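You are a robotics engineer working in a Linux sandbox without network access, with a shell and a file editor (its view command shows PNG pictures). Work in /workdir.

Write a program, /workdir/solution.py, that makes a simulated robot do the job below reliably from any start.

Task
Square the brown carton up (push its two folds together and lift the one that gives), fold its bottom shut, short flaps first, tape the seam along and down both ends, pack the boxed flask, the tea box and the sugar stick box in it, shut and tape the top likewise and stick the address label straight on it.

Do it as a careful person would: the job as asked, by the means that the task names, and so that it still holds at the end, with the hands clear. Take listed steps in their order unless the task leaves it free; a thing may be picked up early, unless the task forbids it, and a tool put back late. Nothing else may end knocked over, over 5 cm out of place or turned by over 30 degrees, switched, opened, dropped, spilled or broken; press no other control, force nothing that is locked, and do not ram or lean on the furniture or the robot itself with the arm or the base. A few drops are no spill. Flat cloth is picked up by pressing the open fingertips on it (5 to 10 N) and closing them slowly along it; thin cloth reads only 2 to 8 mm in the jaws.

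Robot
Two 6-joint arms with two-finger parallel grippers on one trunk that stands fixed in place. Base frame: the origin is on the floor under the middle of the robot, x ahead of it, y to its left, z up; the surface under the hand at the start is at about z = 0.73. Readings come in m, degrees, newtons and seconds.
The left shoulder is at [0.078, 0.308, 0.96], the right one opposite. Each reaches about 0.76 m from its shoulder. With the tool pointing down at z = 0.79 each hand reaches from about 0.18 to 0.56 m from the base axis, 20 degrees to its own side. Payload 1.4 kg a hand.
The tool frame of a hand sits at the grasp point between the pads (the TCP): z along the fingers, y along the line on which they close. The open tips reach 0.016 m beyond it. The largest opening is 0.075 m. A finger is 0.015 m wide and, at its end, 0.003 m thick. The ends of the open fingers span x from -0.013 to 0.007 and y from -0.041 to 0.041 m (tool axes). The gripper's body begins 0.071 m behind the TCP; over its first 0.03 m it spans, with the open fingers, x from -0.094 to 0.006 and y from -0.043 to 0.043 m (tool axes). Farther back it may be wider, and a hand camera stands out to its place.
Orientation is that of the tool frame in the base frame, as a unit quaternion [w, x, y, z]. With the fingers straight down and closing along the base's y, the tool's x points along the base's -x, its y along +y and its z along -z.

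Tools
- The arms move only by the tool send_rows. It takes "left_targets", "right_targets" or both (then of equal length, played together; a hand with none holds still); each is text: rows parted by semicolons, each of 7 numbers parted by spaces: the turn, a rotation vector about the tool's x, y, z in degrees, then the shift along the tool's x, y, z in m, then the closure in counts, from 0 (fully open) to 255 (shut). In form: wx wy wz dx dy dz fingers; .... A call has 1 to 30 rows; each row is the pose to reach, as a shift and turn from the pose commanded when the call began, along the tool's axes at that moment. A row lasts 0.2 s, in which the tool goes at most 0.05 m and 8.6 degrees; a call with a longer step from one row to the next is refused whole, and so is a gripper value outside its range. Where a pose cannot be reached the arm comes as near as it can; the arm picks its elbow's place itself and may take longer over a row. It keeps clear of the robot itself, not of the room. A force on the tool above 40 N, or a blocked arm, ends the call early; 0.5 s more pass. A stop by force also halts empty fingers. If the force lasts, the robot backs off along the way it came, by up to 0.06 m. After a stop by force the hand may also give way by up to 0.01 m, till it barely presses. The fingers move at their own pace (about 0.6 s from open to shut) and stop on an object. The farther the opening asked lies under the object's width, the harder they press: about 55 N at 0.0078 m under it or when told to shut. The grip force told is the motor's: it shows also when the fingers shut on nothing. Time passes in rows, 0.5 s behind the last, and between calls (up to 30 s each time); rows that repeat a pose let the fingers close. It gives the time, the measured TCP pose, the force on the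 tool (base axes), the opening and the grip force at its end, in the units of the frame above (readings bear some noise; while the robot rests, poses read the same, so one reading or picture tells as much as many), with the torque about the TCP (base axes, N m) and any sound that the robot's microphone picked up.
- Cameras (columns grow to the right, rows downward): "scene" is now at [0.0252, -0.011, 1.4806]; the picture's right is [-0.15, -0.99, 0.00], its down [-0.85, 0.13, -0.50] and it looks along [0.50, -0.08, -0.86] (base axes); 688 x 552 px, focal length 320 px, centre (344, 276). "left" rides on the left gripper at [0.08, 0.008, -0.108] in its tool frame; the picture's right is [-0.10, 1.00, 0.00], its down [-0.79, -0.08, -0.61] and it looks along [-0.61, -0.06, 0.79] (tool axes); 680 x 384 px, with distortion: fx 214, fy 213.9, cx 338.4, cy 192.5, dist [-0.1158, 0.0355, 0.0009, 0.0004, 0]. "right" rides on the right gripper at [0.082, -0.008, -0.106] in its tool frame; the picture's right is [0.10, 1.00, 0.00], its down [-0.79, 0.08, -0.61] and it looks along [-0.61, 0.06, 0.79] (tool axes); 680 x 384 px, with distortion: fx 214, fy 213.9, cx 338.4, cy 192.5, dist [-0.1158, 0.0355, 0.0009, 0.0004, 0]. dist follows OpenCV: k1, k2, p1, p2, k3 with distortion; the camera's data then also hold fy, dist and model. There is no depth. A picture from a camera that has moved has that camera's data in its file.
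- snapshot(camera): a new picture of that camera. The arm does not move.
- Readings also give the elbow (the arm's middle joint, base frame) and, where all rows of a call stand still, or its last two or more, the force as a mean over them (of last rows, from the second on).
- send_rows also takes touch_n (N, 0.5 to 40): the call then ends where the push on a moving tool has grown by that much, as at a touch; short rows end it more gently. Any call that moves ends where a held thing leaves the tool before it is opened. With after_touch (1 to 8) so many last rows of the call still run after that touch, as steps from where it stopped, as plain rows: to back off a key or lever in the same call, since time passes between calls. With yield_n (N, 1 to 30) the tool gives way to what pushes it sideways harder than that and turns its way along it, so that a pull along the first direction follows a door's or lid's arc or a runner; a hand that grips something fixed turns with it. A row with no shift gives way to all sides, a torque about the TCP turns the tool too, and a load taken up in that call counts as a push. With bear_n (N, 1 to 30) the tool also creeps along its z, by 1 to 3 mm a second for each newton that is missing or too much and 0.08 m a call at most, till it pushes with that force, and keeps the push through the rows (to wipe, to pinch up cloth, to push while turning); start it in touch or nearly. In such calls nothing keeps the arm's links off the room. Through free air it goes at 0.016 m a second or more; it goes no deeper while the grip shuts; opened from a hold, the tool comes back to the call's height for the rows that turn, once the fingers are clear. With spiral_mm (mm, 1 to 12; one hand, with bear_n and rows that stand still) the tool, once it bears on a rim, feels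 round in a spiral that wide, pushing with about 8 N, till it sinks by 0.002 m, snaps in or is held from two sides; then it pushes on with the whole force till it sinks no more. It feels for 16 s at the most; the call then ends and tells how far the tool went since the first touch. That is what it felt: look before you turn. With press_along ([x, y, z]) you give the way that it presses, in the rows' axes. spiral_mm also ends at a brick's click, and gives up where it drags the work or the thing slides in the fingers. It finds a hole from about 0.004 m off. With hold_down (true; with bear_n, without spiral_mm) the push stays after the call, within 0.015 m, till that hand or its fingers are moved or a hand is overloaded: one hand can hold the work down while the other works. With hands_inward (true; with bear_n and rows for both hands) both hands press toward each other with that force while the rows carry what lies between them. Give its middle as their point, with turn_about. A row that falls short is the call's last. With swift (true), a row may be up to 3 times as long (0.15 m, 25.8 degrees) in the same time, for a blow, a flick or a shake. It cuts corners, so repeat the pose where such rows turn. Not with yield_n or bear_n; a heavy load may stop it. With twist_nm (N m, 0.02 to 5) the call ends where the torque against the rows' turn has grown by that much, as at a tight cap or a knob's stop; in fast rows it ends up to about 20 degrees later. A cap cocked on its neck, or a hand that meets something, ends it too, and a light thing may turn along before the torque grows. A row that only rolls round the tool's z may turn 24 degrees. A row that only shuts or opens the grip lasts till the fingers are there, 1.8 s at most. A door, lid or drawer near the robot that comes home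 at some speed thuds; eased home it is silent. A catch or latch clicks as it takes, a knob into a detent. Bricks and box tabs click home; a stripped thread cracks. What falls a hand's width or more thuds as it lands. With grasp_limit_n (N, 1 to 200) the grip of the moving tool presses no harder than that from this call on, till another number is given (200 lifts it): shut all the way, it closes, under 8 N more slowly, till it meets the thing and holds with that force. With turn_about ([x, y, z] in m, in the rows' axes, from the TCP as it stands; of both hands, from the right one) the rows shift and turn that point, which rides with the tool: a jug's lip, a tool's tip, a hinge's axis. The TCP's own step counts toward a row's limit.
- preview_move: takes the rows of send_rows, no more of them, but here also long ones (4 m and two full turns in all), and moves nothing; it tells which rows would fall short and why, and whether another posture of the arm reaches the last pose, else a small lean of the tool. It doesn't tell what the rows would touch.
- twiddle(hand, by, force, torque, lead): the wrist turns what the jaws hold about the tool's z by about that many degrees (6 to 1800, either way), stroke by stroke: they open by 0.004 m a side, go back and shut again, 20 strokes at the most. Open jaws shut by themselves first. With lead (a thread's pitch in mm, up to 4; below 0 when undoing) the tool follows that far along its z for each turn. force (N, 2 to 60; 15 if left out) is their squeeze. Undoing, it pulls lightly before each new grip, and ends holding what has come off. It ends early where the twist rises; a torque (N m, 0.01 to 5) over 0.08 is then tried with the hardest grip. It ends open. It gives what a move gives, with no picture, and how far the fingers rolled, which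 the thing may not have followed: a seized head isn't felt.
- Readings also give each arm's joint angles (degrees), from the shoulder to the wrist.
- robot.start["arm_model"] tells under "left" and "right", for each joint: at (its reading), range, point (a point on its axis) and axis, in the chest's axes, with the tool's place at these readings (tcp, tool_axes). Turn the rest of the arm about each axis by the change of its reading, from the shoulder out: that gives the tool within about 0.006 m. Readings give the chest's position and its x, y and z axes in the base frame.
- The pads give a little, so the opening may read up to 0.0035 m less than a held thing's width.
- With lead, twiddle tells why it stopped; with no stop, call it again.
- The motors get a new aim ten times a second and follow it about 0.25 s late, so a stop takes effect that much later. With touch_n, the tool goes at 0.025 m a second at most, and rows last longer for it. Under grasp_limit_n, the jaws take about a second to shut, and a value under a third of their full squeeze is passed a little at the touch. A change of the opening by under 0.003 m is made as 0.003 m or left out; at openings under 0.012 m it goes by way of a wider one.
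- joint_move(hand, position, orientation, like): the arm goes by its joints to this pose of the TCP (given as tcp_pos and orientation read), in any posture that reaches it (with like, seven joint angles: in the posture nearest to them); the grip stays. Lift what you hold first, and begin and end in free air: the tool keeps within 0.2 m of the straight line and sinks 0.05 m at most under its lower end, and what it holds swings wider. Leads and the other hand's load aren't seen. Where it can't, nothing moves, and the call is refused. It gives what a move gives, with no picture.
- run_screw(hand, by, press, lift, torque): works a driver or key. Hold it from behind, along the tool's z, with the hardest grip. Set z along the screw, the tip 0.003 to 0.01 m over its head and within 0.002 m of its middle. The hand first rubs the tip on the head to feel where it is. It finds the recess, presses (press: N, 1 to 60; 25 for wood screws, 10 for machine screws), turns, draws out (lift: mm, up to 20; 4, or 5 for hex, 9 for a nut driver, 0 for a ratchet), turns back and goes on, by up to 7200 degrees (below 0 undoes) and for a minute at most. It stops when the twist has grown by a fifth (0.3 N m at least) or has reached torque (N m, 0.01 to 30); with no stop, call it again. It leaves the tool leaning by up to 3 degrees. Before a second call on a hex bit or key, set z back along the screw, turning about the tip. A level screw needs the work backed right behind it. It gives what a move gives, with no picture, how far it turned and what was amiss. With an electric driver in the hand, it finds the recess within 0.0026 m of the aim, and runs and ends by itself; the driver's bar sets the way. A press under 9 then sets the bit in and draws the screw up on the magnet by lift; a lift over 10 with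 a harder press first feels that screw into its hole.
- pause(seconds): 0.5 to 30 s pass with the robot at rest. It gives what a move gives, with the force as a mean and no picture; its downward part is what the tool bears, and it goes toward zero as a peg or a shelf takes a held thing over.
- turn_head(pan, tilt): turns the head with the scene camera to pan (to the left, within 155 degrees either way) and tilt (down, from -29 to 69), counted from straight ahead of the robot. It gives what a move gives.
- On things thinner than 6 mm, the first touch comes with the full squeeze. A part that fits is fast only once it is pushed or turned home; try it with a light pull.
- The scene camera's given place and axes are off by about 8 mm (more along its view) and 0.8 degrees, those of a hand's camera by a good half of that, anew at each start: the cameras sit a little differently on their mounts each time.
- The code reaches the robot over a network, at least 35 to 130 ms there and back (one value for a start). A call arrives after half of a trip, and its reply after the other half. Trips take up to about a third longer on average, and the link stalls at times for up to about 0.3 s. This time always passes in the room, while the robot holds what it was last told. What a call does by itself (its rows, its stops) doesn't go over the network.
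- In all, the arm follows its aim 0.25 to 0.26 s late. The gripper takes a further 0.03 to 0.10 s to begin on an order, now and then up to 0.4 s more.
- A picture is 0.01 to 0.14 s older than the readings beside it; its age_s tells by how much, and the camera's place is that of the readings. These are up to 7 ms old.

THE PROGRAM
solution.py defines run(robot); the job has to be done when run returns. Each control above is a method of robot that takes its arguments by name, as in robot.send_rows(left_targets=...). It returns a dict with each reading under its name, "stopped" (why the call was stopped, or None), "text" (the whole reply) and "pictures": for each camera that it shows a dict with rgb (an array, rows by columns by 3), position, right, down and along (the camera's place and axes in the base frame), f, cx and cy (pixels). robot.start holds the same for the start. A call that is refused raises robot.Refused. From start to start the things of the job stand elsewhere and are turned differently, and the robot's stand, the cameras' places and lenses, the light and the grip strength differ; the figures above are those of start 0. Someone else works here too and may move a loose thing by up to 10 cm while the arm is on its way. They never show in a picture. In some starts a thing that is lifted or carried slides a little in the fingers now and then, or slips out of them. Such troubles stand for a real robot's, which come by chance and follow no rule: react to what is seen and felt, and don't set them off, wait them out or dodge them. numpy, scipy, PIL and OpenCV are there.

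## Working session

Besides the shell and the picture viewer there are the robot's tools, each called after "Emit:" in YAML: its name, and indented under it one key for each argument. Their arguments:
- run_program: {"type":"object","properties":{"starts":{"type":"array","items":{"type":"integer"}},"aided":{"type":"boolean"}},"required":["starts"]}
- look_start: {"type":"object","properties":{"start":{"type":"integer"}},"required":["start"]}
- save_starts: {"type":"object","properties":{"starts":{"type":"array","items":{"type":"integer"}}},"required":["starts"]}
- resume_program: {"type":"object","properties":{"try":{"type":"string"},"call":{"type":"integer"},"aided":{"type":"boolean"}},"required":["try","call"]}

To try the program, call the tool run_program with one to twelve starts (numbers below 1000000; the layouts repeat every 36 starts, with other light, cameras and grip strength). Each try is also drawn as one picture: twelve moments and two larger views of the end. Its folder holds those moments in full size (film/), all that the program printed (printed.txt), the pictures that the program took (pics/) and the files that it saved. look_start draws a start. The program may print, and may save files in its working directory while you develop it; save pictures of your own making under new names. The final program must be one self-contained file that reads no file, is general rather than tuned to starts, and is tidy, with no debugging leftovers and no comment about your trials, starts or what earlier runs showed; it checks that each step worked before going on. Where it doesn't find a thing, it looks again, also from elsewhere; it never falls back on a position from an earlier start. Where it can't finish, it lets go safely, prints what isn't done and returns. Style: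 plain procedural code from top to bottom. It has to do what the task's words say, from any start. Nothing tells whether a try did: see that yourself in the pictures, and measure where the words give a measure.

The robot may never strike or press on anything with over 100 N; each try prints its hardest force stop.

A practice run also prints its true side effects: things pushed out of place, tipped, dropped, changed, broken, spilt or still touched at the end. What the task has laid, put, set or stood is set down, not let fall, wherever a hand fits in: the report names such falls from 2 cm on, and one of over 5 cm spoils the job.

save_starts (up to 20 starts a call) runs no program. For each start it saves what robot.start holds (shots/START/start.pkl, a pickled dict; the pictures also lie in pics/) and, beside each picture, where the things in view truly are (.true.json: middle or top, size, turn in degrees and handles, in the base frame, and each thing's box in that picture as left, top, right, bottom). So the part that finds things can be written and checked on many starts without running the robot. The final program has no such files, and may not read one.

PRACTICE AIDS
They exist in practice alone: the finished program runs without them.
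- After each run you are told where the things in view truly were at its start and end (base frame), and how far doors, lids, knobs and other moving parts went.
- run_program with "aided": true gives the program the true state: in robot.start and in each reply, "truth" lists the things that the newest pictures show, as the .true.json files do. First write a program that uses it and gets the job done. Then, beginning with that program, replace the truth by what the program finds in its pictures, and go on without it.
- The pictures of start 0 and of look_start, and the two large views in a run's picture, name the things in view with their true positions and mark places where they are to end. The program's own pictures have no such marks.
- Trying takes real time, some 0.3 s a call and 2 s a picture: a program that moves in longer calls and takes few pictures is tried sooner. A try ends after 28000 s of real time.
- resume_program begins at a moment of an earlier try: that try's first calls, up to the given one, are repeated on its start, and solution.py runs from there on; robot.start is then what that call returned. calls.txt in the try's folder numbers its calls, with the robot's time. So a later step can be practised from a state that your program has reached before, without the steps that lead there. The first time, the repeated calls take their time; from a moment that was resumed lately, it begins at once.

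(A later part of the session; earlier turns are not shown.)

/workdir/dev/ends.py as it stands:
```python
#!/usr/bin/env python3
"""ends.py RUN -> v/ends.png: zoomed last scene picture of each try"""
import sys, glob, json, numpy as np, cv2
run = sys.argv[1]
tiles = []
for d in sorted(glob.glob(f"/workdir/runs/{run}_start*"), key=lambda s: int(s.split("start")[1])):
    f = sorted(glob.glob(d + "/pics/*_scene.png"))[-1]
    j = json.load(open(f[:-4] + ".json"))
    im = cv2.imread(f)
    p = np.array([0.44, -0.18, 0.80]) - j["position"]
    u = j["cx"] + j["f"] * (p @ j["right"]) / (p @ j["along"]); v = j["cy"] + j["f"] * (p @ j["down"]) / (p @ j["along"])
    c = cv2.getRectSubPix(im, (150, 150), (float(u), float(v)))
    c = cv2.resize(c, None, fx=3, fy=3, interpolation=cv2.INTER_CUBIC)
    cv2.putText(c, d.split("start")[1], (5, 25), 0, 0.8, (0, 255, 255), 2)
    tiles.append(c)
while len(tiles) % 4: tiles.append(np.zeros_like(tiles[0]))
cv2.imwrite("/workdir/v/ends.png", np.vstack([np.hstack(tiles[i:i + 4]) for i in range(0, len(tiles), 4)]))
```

Emit:
run_program:
  starts: [247,248,249,250,251,252,253,254,255,256,257,282]

```text
start 247: the program ran to its end; ended at 874 s after 486 calls; force stops 0; side effects: none; picture: runs/154_start247/film.png
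truly, at the start (base frame, m): boxed flask middle [0.33, 0.092, 0.757], turned -86.0 degrees; brown carton inside top [0.411, -0.19, 0.818], turned -90.0 degrees; tea box middle [0.498, 0.159, 0.751], turned -161.0 degrees; sugar stick box middle [0.429, 0.009, 0.747], turned 86.0 degrees; address label middle [0.638, 0.005, 0.805], turned -93.0 degrees; brown carton left bottom flap middle [0.366, -0.155, 0.739], turned to 0.0 degrees (shut 90.0, open 0.0); brown carton front bottom flap middle [0.362, -0.19, 0.732], turned to 0.0 degrees (shut 90.0, open 0.0); brown carton left wall middle [0.456, -0.154, 0.739], turned to 2.0 degrees (shut 90.0, open 0.0); brown carton back bottom flap middle [0.363, -0.36, 0.742], turned to 0.0 degrees (shut 90.0, open 0.0); brown carton left top flap middle [0.545, -0.154, 0.739], turned to 0.0 degrees (shut 90.0, open 0.0); brown carton back wall middle [0.456, -0.359, 0.742], turned to 178.0 degrees (shut 90.0, open 0.0); brown carton front top flap middle [0.55, -0.189, 0.732], turned to 0.0 degrees (shut 90.0, open 0.0); brown carton back top flap middle [0.55, -0.359, 0.742], turned to 0.0 degrees (shut 90.0, open 0.0)
truly, at the end (base frame, m): brown carton middle [0.41, -0.309, 0.782], turned 155.0 degrees; sugar stick box middle [0.473, -0.303, 0.755], turned 156.0 degrees; address label middle [0.466, -0.188, 0.836], turned -115.0 degrees; brown carton front top flap middle [0.428, -0.27, 0.833], turned to 90.2 degrees (shut 90.0, open 0.0); red tape gun middle [0.517, -0.657, 0.759], turned 15.0 degrees; brown carton right top flap middle [0.373, -0.195, 0.829], turned to 89.9 degrees (shut 90.0, open 0.0)
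truly, parts that move: brown carton left bottom flap turns from 90 (shut) to 0 (open) degrees: 0 at the start, 0 to 118.2 on the way, 89.7 at the end; brown carton front bottom flap turns from 90 (shut) to 0 (open) degrees: 0 at the start, -0.7 to 90.3 on the way, 90 at the end; brown carton left wall turns from 90 (shut) to 0 (open) degrees: 2 at the start, 2 to 103 on the way, 87.7 at the end; brown carton back bottom flap turns from 90 (shut) to 0 (open) degrees: 0 at the start, -7.8 to 90.3 on the way, 90 at the end; brown carton left top flap turns from 90 (shut) to 0 (open) degrees: 0 at the start, -3.1 to 111.4 on the way, 89.9 at the end; brown carton back wall turns from 90 (shut) to 0 (open) degrees: 178 at the start, 77 to 178 on the way, 92.3 at the end; brown carton front top flap turns from 90 (shut) to 0 (open) degrees: 0 at the start, -2.1 to 90.3 on the way, 90.2 at the end; brown carton back top flap turns from 90 (shut) to 0 (open) degrees: 0 at the start, -0.9 to 90.3 on the way, 90.2 at the end
The carton is packed, taped and labelled.

start 248: the program ran to its end; ended at 1028 s after 575 calls; force stops 0; side effects: none; picture: runs/154_start248/film.png
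truly, at the start (base frame, m): brown carton middle [0.488, -0.265, 0.732], turned -90.0 degrees; boxed flask middle [0.385, 0.025, 0.757], turned 85.0 degrees; brown carton inside top [0.443, -0.265, 0.818], turned -90.0 degrees; tea box middle [0.492, 0.088, 0.751], turned -139.0 degrees; sugar stick box middle [0.509, -0.048, 0.747], turned -119.0 degrees; address label middle [0.613, 0.01, 0.805], turned -90.0 degrees; brown carton front bottom flap middle [0.394, -0.265, 0.732], turned to 0.0 degrees (shut 90.0, open 0.0); brown carton left bottom flap middle [0.398, -0.23, 0.739], turned to 0.0 degrees (shut 90.0, open 0.0); brown carton back bottom flap middle [0.394, -0.435, 0.742], turned to 0.0 degrees (shut 90.0, open 0.0); brown carton left wall middle [0.488, -0.23, 0.739], turned to 2.0 degrees (shut 90.0, open 0.0); brown carton back wall middle [0.488, -0.435, 0.742], turned to 178.0 degrees (shut 90.0, open 0.0); brown carton left top flap middle [0.578, -0.23, 0.739], turned to 0.0 degrees (shut 90.0, open 0.0); brown carton front top flap middle [0.582, -0.265, 0.732], turned to 0.0 degrees (shut 90.0, open 0.0); brown carton back top flap middle [0.582, -0.435, 0.742], turned to 0.0 degrees (shut 90.0, open 0.0)
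truly, at the end (base frame, m): brown carton middle [0.414, -0.311, 0.782], turned 163.0 degrees; sugar stick box middle [0.473, -0.294, 0.755], turned 163.0 degrees; address label middle [0.445, -0.181, 0.835], turned -106.0 degrees; brown carton front top flap middle [0.427, -0.27, 0.833], turned to 90.2 degrees (shut 90.0, open 0.0); brown carton right top flap middle [0.362, -0.203, 0.829], turned to 89.9 degrees (shut 90.0, open 0.0)
truly, parts that move: brown carton front bottom flap turns from 90 (shut) to 0 (open) degrees: 0 at the start, -0.6 to 90.3 on the way, 90 at the end; brown carton left bottom flap turns from 90 (shut) to 0 (open) degrees: 0 at the start, 0 to 128.5 on the way, 89.7 at the end; brown carton back bottom flap turns from 90 (shut) to 0 (open) degrees: 0 at the start, -8.7 to 90.3 on the way, 90 at the end; brown carton left wall turns from 90 (shut) to 0 (open) degrees: 2 at the start, 2 to 135 on the way, 87.8 at the end; brown carton back wall turns from 90 (shut) to 0 (open) degrees: 178 at the start, 45 to 178 on the way, 92.2 at the end; brown carton left top flap turns from 90 (shut) to 0 (open) degrees: 0 at the start, -6.5 to 115.3 on the way, 90 at the end; brown carton front top flap turns from 90 (shut) to 0 (open) degrees: 0 at the start, -3.1 to 90.3 on the way, 90.2 at the end; brown carton back top flap turns from 90 (shut) to 0 (open) degrees: 0 at the start, -1.2 to 90.3 on the way, 90.2 at the end
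The carton is packed, taped and labelled.

start 249: the program ran to its end; ended at 964 s after 523 calls; force stops 0; side effects: none; picture: runs/154_start249/film.png
truly, at the start (base frame, m): boxed flask middle [0.376, 0.158, 0.757], turned 92.0 degrees; brown carton inside top [0.484, -0.236, 0.818], turned -116.0 degrees; tea box middle [0.467, 0.101, 0.751], turned 78.0 degrees; sugar stick box middle [0.455, -0.036, 0.747], turned 178.0 degrees; address label middle [0.606, 0.037, 0.805], turned -124.0 degrees; brown carton back bottom flap middle [0.364, -0.366, 0.742], turned to 0.0 degrees (shut 90.0, open 0.0); brown carton front bottom flap middle [0.44, -0.214, 0.732], turned to 0.0 degrees (shut 90.0, open 0.0); brown carton left bottom flap middle [0.459, -0.184, 0.739], turned to 0.0 degrees (shut 90.0, open 0.0); brown carton right bottom flap middle [0.352, -0.399, 0.735], turned to -0.0 degrees (shut 90.0, open 0.0); brown carton back wall middle [0.449, -0.408, 0.742], turned to 178.0 degrees (shut 90.0, open 0.0); brown carton left wall middle [0.539, -0.224, 0.739], turned to 2.0 degrees (shut 90.0, open 0.0); brown carton back top flap middle [0.533, -0.449, 0.742], turned to 0.0 degrees (shut 90.0, open 0.0); brown carton front top flap middle [0.608, -0.297, 0.732], turned to 0.0 degrees (shut 90.0, open 0.0); brown carton left top flap middle [0.62, -0.263, 0.739], turned to 0.0 degrees (shut 90.0, open 0.0)
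truly, at the end (base frame, m): brown carton middle [0.427, -0.201, 0.782], turned 148.0 degrees; brown carton inside top [0.473, -0.128, 0.738], turned 148.0 degrees; sugar stick box middle [0.499, -0.208, 0.755], turned 149.0 degrees; address label middle [0.496, -0.09, 0.835], turned -123.0 degrees; red tape gun middle [0.536, -0.633, 0.759], turned 23.0 degrees
truly, parts that move: brown carton back bottom flap turns from 90 (shut) to 0 (open) degrees: 0 at the start, -9.3 to 90.3 on the way, 90 at the end; brown carton front bottom flap turns from 90 (shut) to 0 (open) degrees: 0 at the start, -0.5 to 90.3 on the way, 90 at the end; brown carton left bottom flap turns from 90 (shut) to 0 (open) degrees: 0 at the start, 0 to 128.7 on the way, 89.7 at the end; brown carton right bottom flap turns from 90 (shut) to 0 (open) degrees: -0 at the start, -0.1 to 122.2 on the way, 89.7 at the end; brown carton back wall turns from 90 (shut) to 0 (open) degrees: 178 at the start, 67.5 to 178 on the way, 91 at the end; brown carton left wall turns from 90 (shut) to 0 (open) degrees: 2 at the start, 2 to 112.5 on the way, 89 at the end; brown carton back top flap turns from 90 (shut) to 0 (open) degrees: 0 at the start, -1.3 to 90.3 on the way, 90.2 at the end; brown carton front top flap turns from 90 (shut) to 0 (open) degrees: 0 at the start, -2.7 to 90.3 on the way, 90.2 at the end
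The carton is packed, taped and labelled.

start 250: the program ran to its end; ended at 921 s after 496 calls; force stops 0; side effects: none; picture: runs/154_start250/film.png
truly, at the start (base frame, m): brown carton middle [0.431, -0.13, 0.732], turned -77.0 degrees; boxed flask middle [0.324, 0.112, 0.757], turned -89.0 degrees; brown carton inside top [0.387, -0.14, 0.818], turned -77.0 degrees; tea box middle [0.4, 0.264, 0.751], turned 8.0 degrees; sugar stick box middle [0.473, 0.141, 0.747], turned 59.0 degrees; address label middle [0.61, 0.165, 0.805], turned -109.0 degrees; brown carton front bottom flap middle [0.339, -0.151, 0.732], turned to 0.0 degrees (shut 90.0, open 0.0); brown carton left bottom flap middle [0.335, -0.116, 0.739], turned to 0.0 degrees (shut 90.0, open 0.0); brown carton left wall middle [0.423, -0.096, 0.739], turned to 2.0 degrees (shut 90.0, open 0.0); brown carton back bottom flap middle [0.377, -0.316, 0.742], turned to 0.0 degrees (shut 90.0, open 0.0); brown carton back wall middle [0.468, -0.296, 0.742], turned to 178.0 degrees (shut 90.0, open 0.0); brown carton left top flap middle [0.511, -0.076, 0.739], turned to 0.0 degrees (shut 90.0, open 0.0); brown carton front top flap middle [0.522, -0.11, 0.732], turned to 0.0 degrees (shut 90.0, open 0.0); brown carton back top flap middle [0.56, -0.275, 0.742], turned to 0.0 degrees (shut 90.0, open 0.0); label feeder middle [0.634, 0.157, 0.767], turned -109.0 degrees; leaflet middle [0.762, -0.162, 0.863], turned -104.0 degrees
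truly, at the end (base frame, m): brown carton middle [0.424, -0.254, 0.782], turned 148.0 degrees; sugar stick box middle [0.488, -0.256, 0.755], turned -31.0 degrees; address label middle [0.494, -0.148, 0.835], turned -121.0 degrees
truly, parts that move: brown carton front bottom flap turns from 90 (shut) to 0 (open) degrees: 0 at the start, -0.8 to 90.3 on the way, 90 at the end; brown carton left bottom flap turns from 90 (shut) to 0 (open) degrees: 0 at the start, 0 to 116.8 on the way, 89.8 at the end; brown carton left wall turns from 90 (shut) to 0 (open) degrees: 2 at the start, 2 to 135 on the way, 87.7 at the end; brown carton back bottom flap turns from 90 (shut) to 0 (open) degrees: 0 at the start, -7.9 to 90.3 on the way, 90 at the end; brown carton back wall turns from 90 (shut) to 0 (open) degrees: 178 at the start, 45 to 178 on the way, 92.3 at the end; brown carton left top flap turns from 90 (shut) to 0 (open) degrees: 0 at the start, -5.3 to 115.1 on the way, 90 at the end; brown carton front top flap turns from 90 (shut) to 0 (open) degrees: 0 at the start, -2.2 to 90.3 on the way, 90.2 at the end; brown carton back top flap turns from 90 (shut) to 0 (open) degrees: 0 at the start, -1.7 to 90.3 on the way, 90.2 at the end
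The carton is packed, taped and labelled.

start 251: the program ran to its end; ended at 982 s after 516 calls; force stops 0; side effects: none; picture: runs/154_start251/film.png
truly, at the start (base frame, m): boxed flask middle [0.349, 0.121, 0.757], turned 89.0 degrees; brown carton inside top [0.523, -0.202, 0.818], turned -118.0 degrees; tea box middle [0.559, 0.186, 0.751], turned -91.0 degrees; sugar stick box middle [0.504, 0.013, 0.747], turned -12.0 degrees; address label middle [0.645, 0.08, 0.805], turned -90.0 degrees; brown carton back bottom flap middle [0.4, -0.329, 0.742], turned to 0.0 degrees (shut 90.0, open 0.0); brown carton right bottom flap middle [0.387, -0.361, 0.735], turned to -0.0 degrees (shut 90.0, open 0.0); brown carton front bottom flap middle [0.48, -0.179, 0.732], turned to 0.0 degrees (shut 90.0, open 0.0); brown carton back wall middle [0.483, -0.373, 0.742], turned to 178.0 degrees (shut 90.0, open 0.0); brown carton left bottom flap middle [0.5, -0.15, 0.739], turned to 0.0 degrees (shut 90.0, open 0.0); brown carton left wall middle [0.579, -0.192, 0.739], turned to 2.0 degrees (shut 90.0, open 0.0); brown carton back top flap middle [0.566, -0.417, 0.742], turned to 0.0 degrees (shut 90.0, open 0.0); brown carton left top flap middle [0.659, -0.234, 0.739], turned to 0.0 degrees (shut 90.0, open 0.0); label feeder middle [0.671, 0.08, 0.767], turned -90.0 degrees
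truly, at the end (base frame, m): brown carton middle [0.446, -0.228, 0.782], turned 153.0 degrees; brown carton inside top [0.485, -0.151, 0.738], turned 153.0 degrees; sugar stick box middle [0.509, -0.224, 0.755], turned -28.0 degrees; address label middle [0.504, -0.112, 0.835], turned -118.0 degrees
truly, parts that move: brown carton back bottom flap turns from 90 (shut) to 0 (open) degrees: 0 at the start, -8.2 to 90.3 on the way, 90 at the end; brown carton right bottom flap turns from 90 (shut) to 0 (open) degrees: -0 at the start, -0.6 to 118.3 on the way, 89.7 at the end; brown carton front bottom flap turns from 90 (shut) to 0 (open) degrees: 0 at the start, -1.6 to 90.3 on the way, 90 at the end; brown carton back wall turns from 90 (shut) to 0 (open) degrees: 178 at the start, 45 to 178 on the way, 91.8 at the end; brown carton left bottom flap turns from 90 (shut) to 0 (open) degrees: 0 at the start, 0 to 125.3 on the way, 89.8 at the end; brown carton left wall turns from 90 (shut) to 0 (open) degrees: 2 at the start, 2 to 135 on the way, 88.2 at the end; brown carton back top flap turns from 90 (shut) to 0 (open) degrees: 0 at the start, -0.9 to 90.3 on the way, 90.2 at the end; brown carton left top flap turns from 90 (shut) to 0 (open) degrees: 0 at the start, -3.1 to 115.3 on the way, 90 at the end
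Trying to square the carton: the tea isn't in the jaws.
The carton is packed, taped and labelled.

start 252: the program ran to its end; ended at 937 s after 524 calls; force stops 0; side effects: none; picture: runs/154_start252/film.png
truly, at the start (base frame, m): brown carton middle [0.453, -0.221, 0.732], turned -90.0 degrees; boxed flask middle [0.328, 0.045, 0.757], turned -90.0 degrees; brown carton inside top [0.408, -0.221, 0.818], turned -90.0 degrees; tea box middle [0.43, 0.172, 0.751], turned 1.0 degrees; sugar stick box middle [0.448, -0.028, 0.747], turned 0.0 degrees; address label middle [0.563, 0.06, 0.805], turned -90.0 degrees; brown carton front bottom flap middle [0.359, -0.221, 0.732], turned to 0.0 degrees (shut 90.0, open 0.0); brown carton left bottom flap middle [0.363, -0.186, 0.739], turned to 0.0 degrees (shut 90.0, open 0.0); brown carton back bottom flap middle [0.361, -0.391, 0.742], turned to 0.0 degrees (shut 90.0, open 0.0); brown carton left wall middle [0.453, -0.186, 0.739], turned to 2.0 degrees (shut 90.0, open 0.0); brown carton back wall middle [0.454, -0.391, 0.742], turned to 178.0 degrees (shut 90.0, open 0.0); brown carton left top flap middle [0.543, -0.185, 0.739], turned to 0.0 degrees (shut 90.0, open 0.0); brown carton front top flap middle [0.547, -0.22, 0.732], turned to 0.0 degrees (shut 90.0, open 0.0); label feeder middle [0.589, 0.06, 0.767], turned -90.0 degrees; brown carton back top flap middle [0.548, -0.39, 0.742], turned to 0.0 degrees (shut 90.0, open 0.0)
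truly, at the end (base frame, m): brown carton middle [0.427, -0.283, 0.782], turned 164.0 degrees; sugar stick box middle [0.491, -0.267, 0.755], turned -9.0 degrees; address label middle [0.465, -0.159, 0.835], turned -108.0 degrees; red tape gun middle [0.493, -0.648, 0.759], turned 11.0 degrees; brown carton front top flap middle [0.44, -0.241, 0.833], turned to 90.2 degrees (shut 90.0, open 0.0)
truly, parts that move: brown carton front bottom flap turns from 90 (shut) to 0 (open) degrees: 0 at the start, -1 to 90.3 on the way, 90 at the end; brown carton left bottom flap turns from 90 (shut) to 0 (open) degrees: 0 at the start, 0 to 127.5 on the way, 89.8 at the end; brown carton back bottom flap turns from 90 (shut) to 0 (open) degrees: 0 at the start, -7.8 to 90.3 on the way, 90 at the end; brown carton left wall turns from 90 (shut) to 0 (open) degrees: 2 at the start, 2 to 104.8 on the way, 91.2 at the end; brown carton back wall turns from 90 (shut) to 0 (open) degrees: 178 at the start, 75.2 to 178 on the way, 88.8 at the end; brown carton left top flap turns from 90 (shut) to 0 (open) degrees: 0 at the start, -3 to 114.1 on the way, 90 at the end; brown carton front top flap turns from 90 (shut) to 0 (open) degrees: 0 at the start, -3.7 to 90.3 on the way, 90.2 at the end; brown carton back top flap turns from 90 (shut) to 0 (open) degrees: 0 at the start, -3 to 90.3 on the way, 90.2 at the end
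Trying to square the carton: the flask was moved.
The carton is packed, taped and labelled.

start 253: the program ran to its end; ended at 1012 s after 530 calls; force stops 0; side effects: none; picture: runs/154_start253/film.png
truly, at the start (base frame, m): boxed flask middle [0.322, 0.136, 0.757], turned -105.0 degrees; brown carton inside top [0.478, -0.108, 0.818], turned -110.0 degrees; tea box middle [0.488, 0.178, 0.751], turned 106.0 degrees; sugar stick box middle [0.444, 0.075, 0.747], turned 2.0 degrees; address label middle [0.582, 0.186, 0.805], turned -95.0 degrees; brown carton back bottom flap middle [0.374, -0.251, 0.742], turned to 0.0 degrees (shut 90.0, open 0.0); brown carton front bottom flap middle [0.432, -0.091, 0.732], turned to 0.0 degrees (shut 90.0, open 0.0); brown carton back wall middle [0.462, -0.283, 0.742], turned to 178.0 degrees (shut 90.0, open 0.0); brown carton left bottom flap middle [0.448, -0.06, 0.739], turned to 0.0 degrees (shut 90.0, open 0.0); brown carton left wall middle [0.532, -0.09, 0.739], turned to 2.0 degrees (shut 90.0, open 0.0); brown carton back top flap middle [0.551, -0.315, 0.742], turned to 0.0 degrees (shut 90.0, open 0.0); brown carton front top flap middle [0.608, -0.155, 0.732], turned to 0.0 degrees (shut 90.0, open 0.0); brown carton left top flap middle [0.617, -0.121, 0.739], turned to 0.0 degrees (shut 90.0, open 0.0); label feeder middle [0.608, 0.184, 0.767], turned -95.0 degrees
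truly, at the end (base frame, m): brown carton middle [0.439, -0.224, 0.782], turned 154.0 degrees; brown carton inside top [0.477, -0.145, 0.738], turned 154.0 degrees; sugar stick box middle [0.503, -0.223, 0.755], turned -24.0 degrees; address label middle [0.494, -0.102, 0.835], turned -116.0 degrees
truly, parts that move: brown carton back bottom flap turns from 90 (shut) to 0 (open) degrees: 0 at the start, -8.7 to 90.3 on the way, 90 at the end; brown carton front bottom flap turns from 90 (shut) to 0 (open) degrees: 0 at the start, -8.1 to 90.3 on the way, 90 at the end; brown carton back wall turns from 90 (shut) to 0 (open) degrees: 178 at the start, 74.3 to 178 on the way, 92.3 at the end; brown carton left bottom flap turns from 90 (shut) to 0 (open) degrees: 0 at the start, -0.4 to 110.5 on the way, 89.7 at the end; brown carton left wall turns from 90 (shut) to 0 (open) degrees: 2 at the start, 2 to 105.7 on the way, 87.7 at the end; brown carton back top flap turns from 90 (shut) to 0 (open) degrees: 0 at the start, -1.4 to 90.3 on the way, 90.2 at the end; brown carton front top flap turns from 90 (shut) to 0 (open) degrees: 0 at the start, -2.5 to 90.3 on the way, 90.2 at the end; brown carton left top flap turns from 90 (shut) to 0 (open) degrees: 0 at the start, -5.7 to 115.3 on the way, 89.9 at the end
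Trying to shut and tape the bottom: stopped in row 7 (right hand): the held thing left the tool; the commanded pose is now the measured one.
Trying to shut and tape the bottom: stopped in row 6 (right hand): the held thing left the tool; the commanded pose is now the measured one.
The carton is packed, taped and labelled.

start 254: the program ran to its end; ended at 900 s after 490 calls; force stops 0; side effects: none; picture: runs/154_start254/film.png
truly, at the start (base frame, m): boxed flask middle [0.399, 0.099, 0.757], turned 90.0 degrees; brown carton inside top [0.493, -0.215, 0.818], turned -90.0 degrees; tea box middle [0.518, 0.171, 0.751], turned 33.0 degrees; sugar stick box middle [0.548, -0.028, 0.747], turned 0.0 degrees; address label middle [0.663, 0.06, 0.805], turned -90.0 degrees; brown carton front bottom flap middle [0.444, -0.215, 0.732], turned to 0.0 degrees (shut 90.0, open 0.0); brown carton left bottom flap middle [0.448, -0.18, 0.739], turned to 0.0 degrees (shut 90.0, open 0.0); brown carton back bottom flap middle [0.444, -0.385, 0.742], turned to 0.0 degrees (shut 90.0, open 0.0); brown carton left wall middle [0.538, -0.18, 0.739], turned to 2.0 degrees (shut 90.0, open 0.0); brown carton back wall middle [0.538, -0.385, 0.742], turned to 178.0 degrees (shut 90.0, open 0.0); brown carton left top flap middle [0.628, -0.18, 0.739], turned to 0.0 degrees (shut 90.0, open 0.0); brown carton front top flap middle [0.632, -0.215, 0.732], turned to 0.0 degrees (shut 90.0, open 0.0); brown carton back top flap middle [0.632, -0.385, 0.742], turned to 0.0 degrees (shut 90.0, open 0.0); label feeder middle [0.689, 0.06, 0.767], turned -90.0 degrees
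truly, at the end (base frame, m): brown carton middle [0.422, -0.267, 0.782], turned 156.0 degrees; sugar stick box middle [0.483, -0.257, 0.755], turned -24.0 degrees; address label middle [0.471, -0.144, 0.835], turned -115.0 degrees; brown carton front top flap middle [0.44, -0.228, 0.833], turned to 90.2 degrees (shut 90.0, open 0.0)
truly, parts that move: brown carton front bottom flap turns from 90 (shut) to 0 (open) degrees: 0 at the start, -1.5 to 90.3 on the way, 90 at the end; brown carton left bottom flap turns from 90 (shut) to 0 (open) degrees: 0 at the start, 0 to 144.2 on the way, 89.8 at the end; brown carton back bottom flap turns from 90 (shut) to 0 (open) degrees: 0 at the start, -6.8 to 90.3 on the way, 90 at the end; brown carton left wall turns from 90 (shut) to 0 (open) degrees: 2 at the start, 2 to 106.5 on the way, 87.8 at the end; brown carton back wall turns from 90 (shut) to 0 (open) degrees: 178 at the start, 73.5 to 178 on the way, 92.2 at the end; brown carton left top flap turns from 90 (shut) to 0 (open) degrees: 0 at the start, -1.9 to 115.1 on the way, 89.9 at the end; brown carton front top flap turns from 90 (shut) to 0 (open) degrees: 0 at the start, -2.6 to 90.3 on the way, 90.2 at the end; brown carton back top flap turns from 90 (shut) to 0 (open) degrees: 0 at the start, -1.1 to 90.3 on the way, 90.2 at the end
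The carton is packed, taped and labelled.

start 255: the program ran to its end; ended at 936 s after 482 calls; force stops 0; side effects: none; picture: runs/154_start255/film.png
truly, at the start (base frame, m): brown carton middle [0.428, -0.198, 0.732], turned -96.0 degrees; boxed flask middle [0.322, 0.074, 0.757], turned -85.0 degrees; brown carton inside top [0.384, -0.193, 0.818], turned -96.0 degrees; tea box middle [0.37, 0.254, 0.751], turned 131.0 degrees; sugar stick box middle [0.48, 0.046, 0.747], turned 77.0 degrees; address label middle [0.587, 0.098, 0.805], turned -98.0 degrees; brown carton front bottom flap middle [0.335, -0.187, 0.732], turned to 0.0 degrees (shut 90.0, open 0.0); brown carton left bottom flap middle [0.342, -0.153, 0.739], turned to 0.0 degrees (shut 90.0, open 0.0); brown carton left wall middle [0.432, -0.163, 0.739], turned to 2.0 degrees (shut 90.0, open 0.0); brown carton back bottom flap middle [0.316, -0.356, 0.742], turned to 0.0 degrees (shut 90.0, open 0.0); brown carton back wall middle [0.409, -0.366, 0.742], turned to 178.0 degrees (shut 90.0, open 0.0); brown carton left top flap middle [0.521, -0.173, 0.739], turned to 0.0 degrees (shut 90.0, open 0.0); brown carton front top flap middle [0.521, -0.208, 0.732], turned to 0.0 degrees (shut 90.0, open 0.0); brown carton back top flap middle [0.503, -0.377, 0.742], turned to 0.0 degrees (shut 90.0, open 0.0); label feeder middle [0.613, 0.094, 0.767], turned -98.0 degrees
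truly, at the end (base frame, m): brown carton middle [0.441, -0.251, 0.782], turned 148.0 degrees; brown carton inside top [0.488, -0.178, 0.738], turned 148.0 degrees; sugar stick box middle [0.501, -0.252, 0.755], turned 151.0 degrees; address label middle [0.509, -0.137, 0.835], turned -122.0 degrees; red tape gun middle [0.497, -0.596, 0.759], turned -1.0 degrees
truly, parts that move: brown carton front bottom flap turns from 90 (shut) to 0 (open) degrees: 0 at the start, -0.3 to 90.3 on the way, 90 at the end; brown carton left bottom flap turns from 90 (shut) to 0 (open) degrees: 0 at the start, -0.8 to 122.8 on the way, 89.8 at the end; brown carton left wall turns from 90 (shut) to 0 (open) degrees: 2 at the start, 2 to 104.3 on the way, 88.1 at the end; brown carton back bottom flap turns from 90 (shut) to 0 (open) degrees: 0 at the start, -8.6 to 90.3 on the way, 90 at the end; brown carton back wall turns from 90 (shut) to 0 (open) degrees: 178 at the start, 75.7 to 178 on the way, 91.9 at the end; brown carton left top flap turns from 90 (shut) to 0 (open) degrees: 0 at the start, -4.1 to 115 on the way, 89.9 at the end; brown carton front top flap turns from 90 (shut) to 0 (open) degrees: 0 at the start, -2.2 to 90.3 on the way, 90.2 at the end; brown carton back top flap turns from 90 (shut) to 0 (open) degrees: 0 at the start, -1.8 to 90.3 on the way, 90.2 at the end
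The carton is packed, taped and labelled.

start 256: the program ran to its end; ended at 949 s after 529 calls; force stops 0; side effects: none; picture: runs/154_start256/film.png
truly, at the start (base frame, m): boxed flask middle [0.274, 0.046, 0.757], turned -90.0 degrees; brown carton inside top [0.403, -0.241, 0.818], turned -108.0 degrees; tea box middle [0.39, 0.109, 0.751], turned 17.0 degrees; sugar stick box middle [0.439, -0.071, 0.747], turned -12.0 degrees; address label middle [0.536, 0.096, 0.805], turned -121.0 degrees; brown carton left bottom flap middle [0.371, -0.193, 0.739], turned to 0.0 degrees (shut 90.0, open 0.0); brown carton front bottom flap middle [0.356, -0.226, 0.732], turned to 0.0 degrees (shut 90.0, open 0.0); brown carton left wall middle [0.456, -0.222, 0.739], turned to 2.0 degrees (shut 90.0, open 0.0); brown carton back bottom flap middle [0.302, -0.387, 0.742], turned to 0.0 degrees (shut 90.0, open 0.0); brown carton back wall middle [0.391, -0.416, 0.742], turned to 178.0 degrees (shut 90.0, open 0.0); brown carton right bottom flap middle [0.295, -0.421, 0.735], turned to -0.0 degrees (shut 90.0, open 0.0); brown carton left top flap middle [0.541, -0.25, 0.739], turned to 0.0 degrees (shut 90.0, open 0.0); brown carton back top flap middle [0.48, -0.446, 0.742], turned to 0.0 degrees (shut 90.0, open 0.0); label feeder middle [0.558, 0.083, 0.767], turned -121.0 degrees
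truly, at the end (base frame, m): brown carton middle [0.436, -0.216, 0.782], turned 153.0 degrees; brown carton inside top [0.475, -0.139, 0.738], turned 153.0 degrees; sugar stick box middle [0.501, -0.213, 0.755], turned -29.0 degrees; address label middle [0.49, -0.095, 0.835], turned -116.0 degrees
truly, parts that move: brown carton left bottom flap turns from 90 (shut) to 0 (open) degrees: 0 at the start, 0 to 140.2 on the way, 89.8 at the end; brown carton front bottom flap turns from 90 (shut) to 0 (open) degrees: 0 at the start, -1.3 to 90.3 on the way, 90 at the end; brown carton left wall turns from 90 (shut) to 0 (open) degrees: 2 at the start, 2 to 104.4 on the way, 87.7 at the end; brown carton back bottom flap turns from 90 (shut) to 0 (open) degrees: 0 at the start, -8.6 to 90.3 on the way, 90 at the end; brown carton back wall turns from 90 (shut) to 0 (open) degrees: 178 at the start, 75.6 to 178 on the way, 92.3 at the end; brown carton right bottom flap turns from 90 (shut) to 0 (open) degrees: -0 at the start, -0.3 to 118.1 on the way, 89.7 at the end; brown carton left top flap turns from 90 (shut) to 0 (open) degrees: 0 at the start, -3.3 to 111.8 on the way, 90 at the end; brown carton back top flap turns from 90 (shut) to 0 (open) degrees: 0 at the start, -1.5 to 90.3 on the way, 90.2 at the end
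The carton is packed, taped and labelled.

start 257: the program ran to its end; ended at 960 s after 505 calls; force stops 0; side effects: none; picture: runs/154_start257/film.png
truly, at the start (base frame, m): brown carton middle [0.471, -0.166, 0.732], turned -96.0 degrees; boxed flask middle [0.371, 0.077, 0.757], turned -84.0 degrees; brown carton inside top [0.427, -0.161, 0.818], turned -96.0 degrees; tea box middle [0.565, 0.171, 0.751], turned -99.0 degrees; sugar stick box middle [0.512, 0.023, 0.747], turned -8.0 degrees; address label middle [0.649, 0.028, 0.805], turned -103.0 degrees; brown carton front bottom flap middle [0.378, -0.156, 0.732], turned to 0.0 degrees (shut 90.0, open 0.0); brown carton left bottom flap middle [0.386, -0.121, 0.739], turned to 0.0 degrees (shut 90.0, open 0.0); brown carton back bottom flap middle [0.361, -0.325, 0.742], turned to 0.0 degrees (shut 90.0, open 0.0); brown carton left wall middle [0.475, -0.131, 0.739], turned to 2.0 degrees (shut 90.0, open 0.0); brown carton back wall middle [0.454, -0.335, 0.742], turned to 178.0 degrees (shut 90.0, open 0.0); brown carton left top flap middle [0.564, -0.14, 0.739], turned to 0.0 degrees (shut 90.0, open 0.0); brown carton front top flap middle [0.565, -0.175, 0.732], turned to 0.0 degrees (shut 90.0, open 0.0); brown carton back top flap middle [0.547, -0.344, 0.742], turned to 0.0 degrees (shut 90.0, open 0.0); label feeder middle [0.674, 0.022, 0.767], turned -103.0 degrees
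truly, at the end (base frame, m): brown carton middle [0.394, -0.23, 0.782], turned 153.0 degrees; brown carton inside top [0.434, -0.153, 0.738], turned 153.0 degrees; sugar stick box middle [0.456, -0.226, 0.755], turned -27.0 degrees; address label middle [0.454, -0.112, 0.835], turned -118.0 degrees
truly, parts that move: brown carton front bottom flap turns from 90 (shut) to 0 (open) degrees: 0 at the start, -5.2 to 90.3 on the way, 90 at the end; brown carton left bottom flap turns from 90 (shut) to 0 (open) degrees: 0 at the start, -0.3 to 124.1 on the way, 89.8 at the end; brown carton back bottom flap turns from 90 (shut) to 0 (open) degrees: 0 at the start, -8.7 to 90.3 on the way, 90 at the end; brown carton left wall turns from 90 (shut) to 0 (open) degrees: 2 at the start, 2 to 105.3 on the way, 87.7 at the end; brown carton back wall turns from 90 (shut) to 0 (open) degrees: 178 at the start, 74.7 to 178 on the way, 92.3 at the end; brown carton left top flap turns from 90 (shut) to 0 (open) degrees: 0 at the start, -2.9 to 112.2 on the way, 89.9 at the end; brown carton front top flap turns from 90 (shut) to 0 (open) degrees: 0 at the start, -3.2 to 90.3 on the way, 90.2 at the end; brown carton back top flap turns from 90 (shut) to 0 (open) degrees: 0 at the start, -1.5 to 90.3 on the way, 90.2 at the end
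Trying to pack the flask: stopped in row 9 (left hand): the held thing left the tool; the commanded pose is now the measured one.
The carton is packed, taped and labelled.

start 282: the program ran to its end; ended at 920 s after 504 calls; force stops 0; side effects: none; picture: runs/154_start282/film.png
truly, at the start (base frame, m): brown carton middle [0.488, -0.265, 0.732], turned -90.0 degrees; boxed flask middle [0.384, 0.037, 0.757], turned 102.0 degrees; brown carton inside top [0.443, -0.265, 0.818], turned -90.0 degrees; tea box middle [0.496, -0.017, 0.751], turned 80.0 degrees; sugar stick box middle [0.386, -0.103, 0.747], turned 177.0 degrees; address label middle [0.613, 0.01, 0.805], turned -90.0 degrees; brown carton front bottom flap middle [0.394, -0.265, 0.732], turned to 0.0 degrees (shut 90.0, open 0.0); brown carton left bottom flap middle [0.398, -0.23, 0.739], turned to 0.0 degrees (shut 90.0, open 0.0); brown carton back bottom flap middle [0.394, -0.435, 0.742], turned to 0.0 degrees (shut 90.0, open 0.0); brown carton left wall middle [0.488, -0.23, 0.739], turned to 2.0 degrees (shut 90.0, open 0.0); brown carton back wall middle [0.488, -0.435, 0.742], turned to 178.0 degrees (shut 90.0, open 0.0); brown carton front top flap middle [0.582, -0.265, 0.732], turned to 0.0 degrees (shut 90.0, open 0.0); brown carton left top flap middle [0.578, -0.23, 0.739], turned to 0.0 degrees (shut 90.0, open 0.0); brown carton back top flap middle [0.582, -0.435, 0.742], turned to 0.0 degrees (shut 90.0, open 0.0)
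truly, at the end (base frame, m): brown carton middle [0.393, -0.299, 0.782], turned 158.0 degrees; sugar stick box middle [0.457, -0.288, 0.755], turned 159.0 degrees; address label middle [0.438, -0.179, 0.835], turned -113.0 degrees; brown carton front top flap middle [0.409, -0.259, 0.833], turned to 90.2 degrees (shut 90.0, open 0.0); brown carton right top flap middle [0.35, -0.188, 0.829], turned to 89.9 degrees (shut 90.0, open 0.0)
truly, parts that move: brown carton front bottom flap turns from 90 (shut) to 0 (open) degrees: 0 at the start, 0 to 90.3 on the way, 90 at the end; brown carton left bottom flap turns from 90 (shut) to 0 (open) degrees: 0 at the start, 0 to 121.2 on the way, 89.7 at the end; brown carton back bottom flap turns from 90 (shut) to 0 (open) degrees: 0 at the start, -9.7 to 90.3 on the way, 90 at the end; brown carton left wall turns from 90 (shut) to 0 (open) degrees: 2 at the start, 2 to 103.5 on the way, 88.3 at the end; brown carton back wall turns from 90 (shut) to 0 (open) degrees: 178 at the start, 76.5 to 178 on the way, 91.7 at the end; brown carton front top flap turns from 90 (shut) to 0 (open) degrees: 0 at the start, -2.3 to 90.3 on the way, 90.2 at the end; brown carton left top flap turns from 90 (shut) to 0 (open) degrees: 0 at the start, -5.4 to 113.2 on the way, 90 at the end; brown carton back top flap turns from 90 (shut) to 0 (open) degrees: 0 at the start, -2.1 to 90.3 on the way, 90.2 at the end
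Trying to pack the flask: stopped in row 7 (left hand): the held thing left the tool; the commanded pose is now the measured one.
The carton is packed, taped and labelled.
```

```bash
cd /workdir && python3 dev/ends.py 154; python3 dev/tapes.py 154; python3 dev/gunback.py 154
```

```text
247 [259, 462]
248 [329, 544]
249 [303, 505]
250 [261, 481]
251 [293, 494]
252 [299, 503]
253 [300, 506]
254 [265, 465]
255 [267, 466]
256 [307, 509]
257 [266, 482]
282 [264, 481]
247 gun off by 4 mm, 1 deg
248 gun off by 2 mm, 0 deg
249 gun off by 3 mm, 0 deg
250 gun off by 2 mm, 0 deg
251 gun off by 5 mm, 0 deg
252 gun off by 3 mm, 1 deg
253 gun off by 4 mm, 1 deg
254 gun off by 4 mm, 0 deg
255 gun off by 3 mm, 1 deg
256 gun off by 6 mm, 1 deg
257 gun off by 7 mm, -0 deg
282 gun off by 9 mm, -0 deg
```

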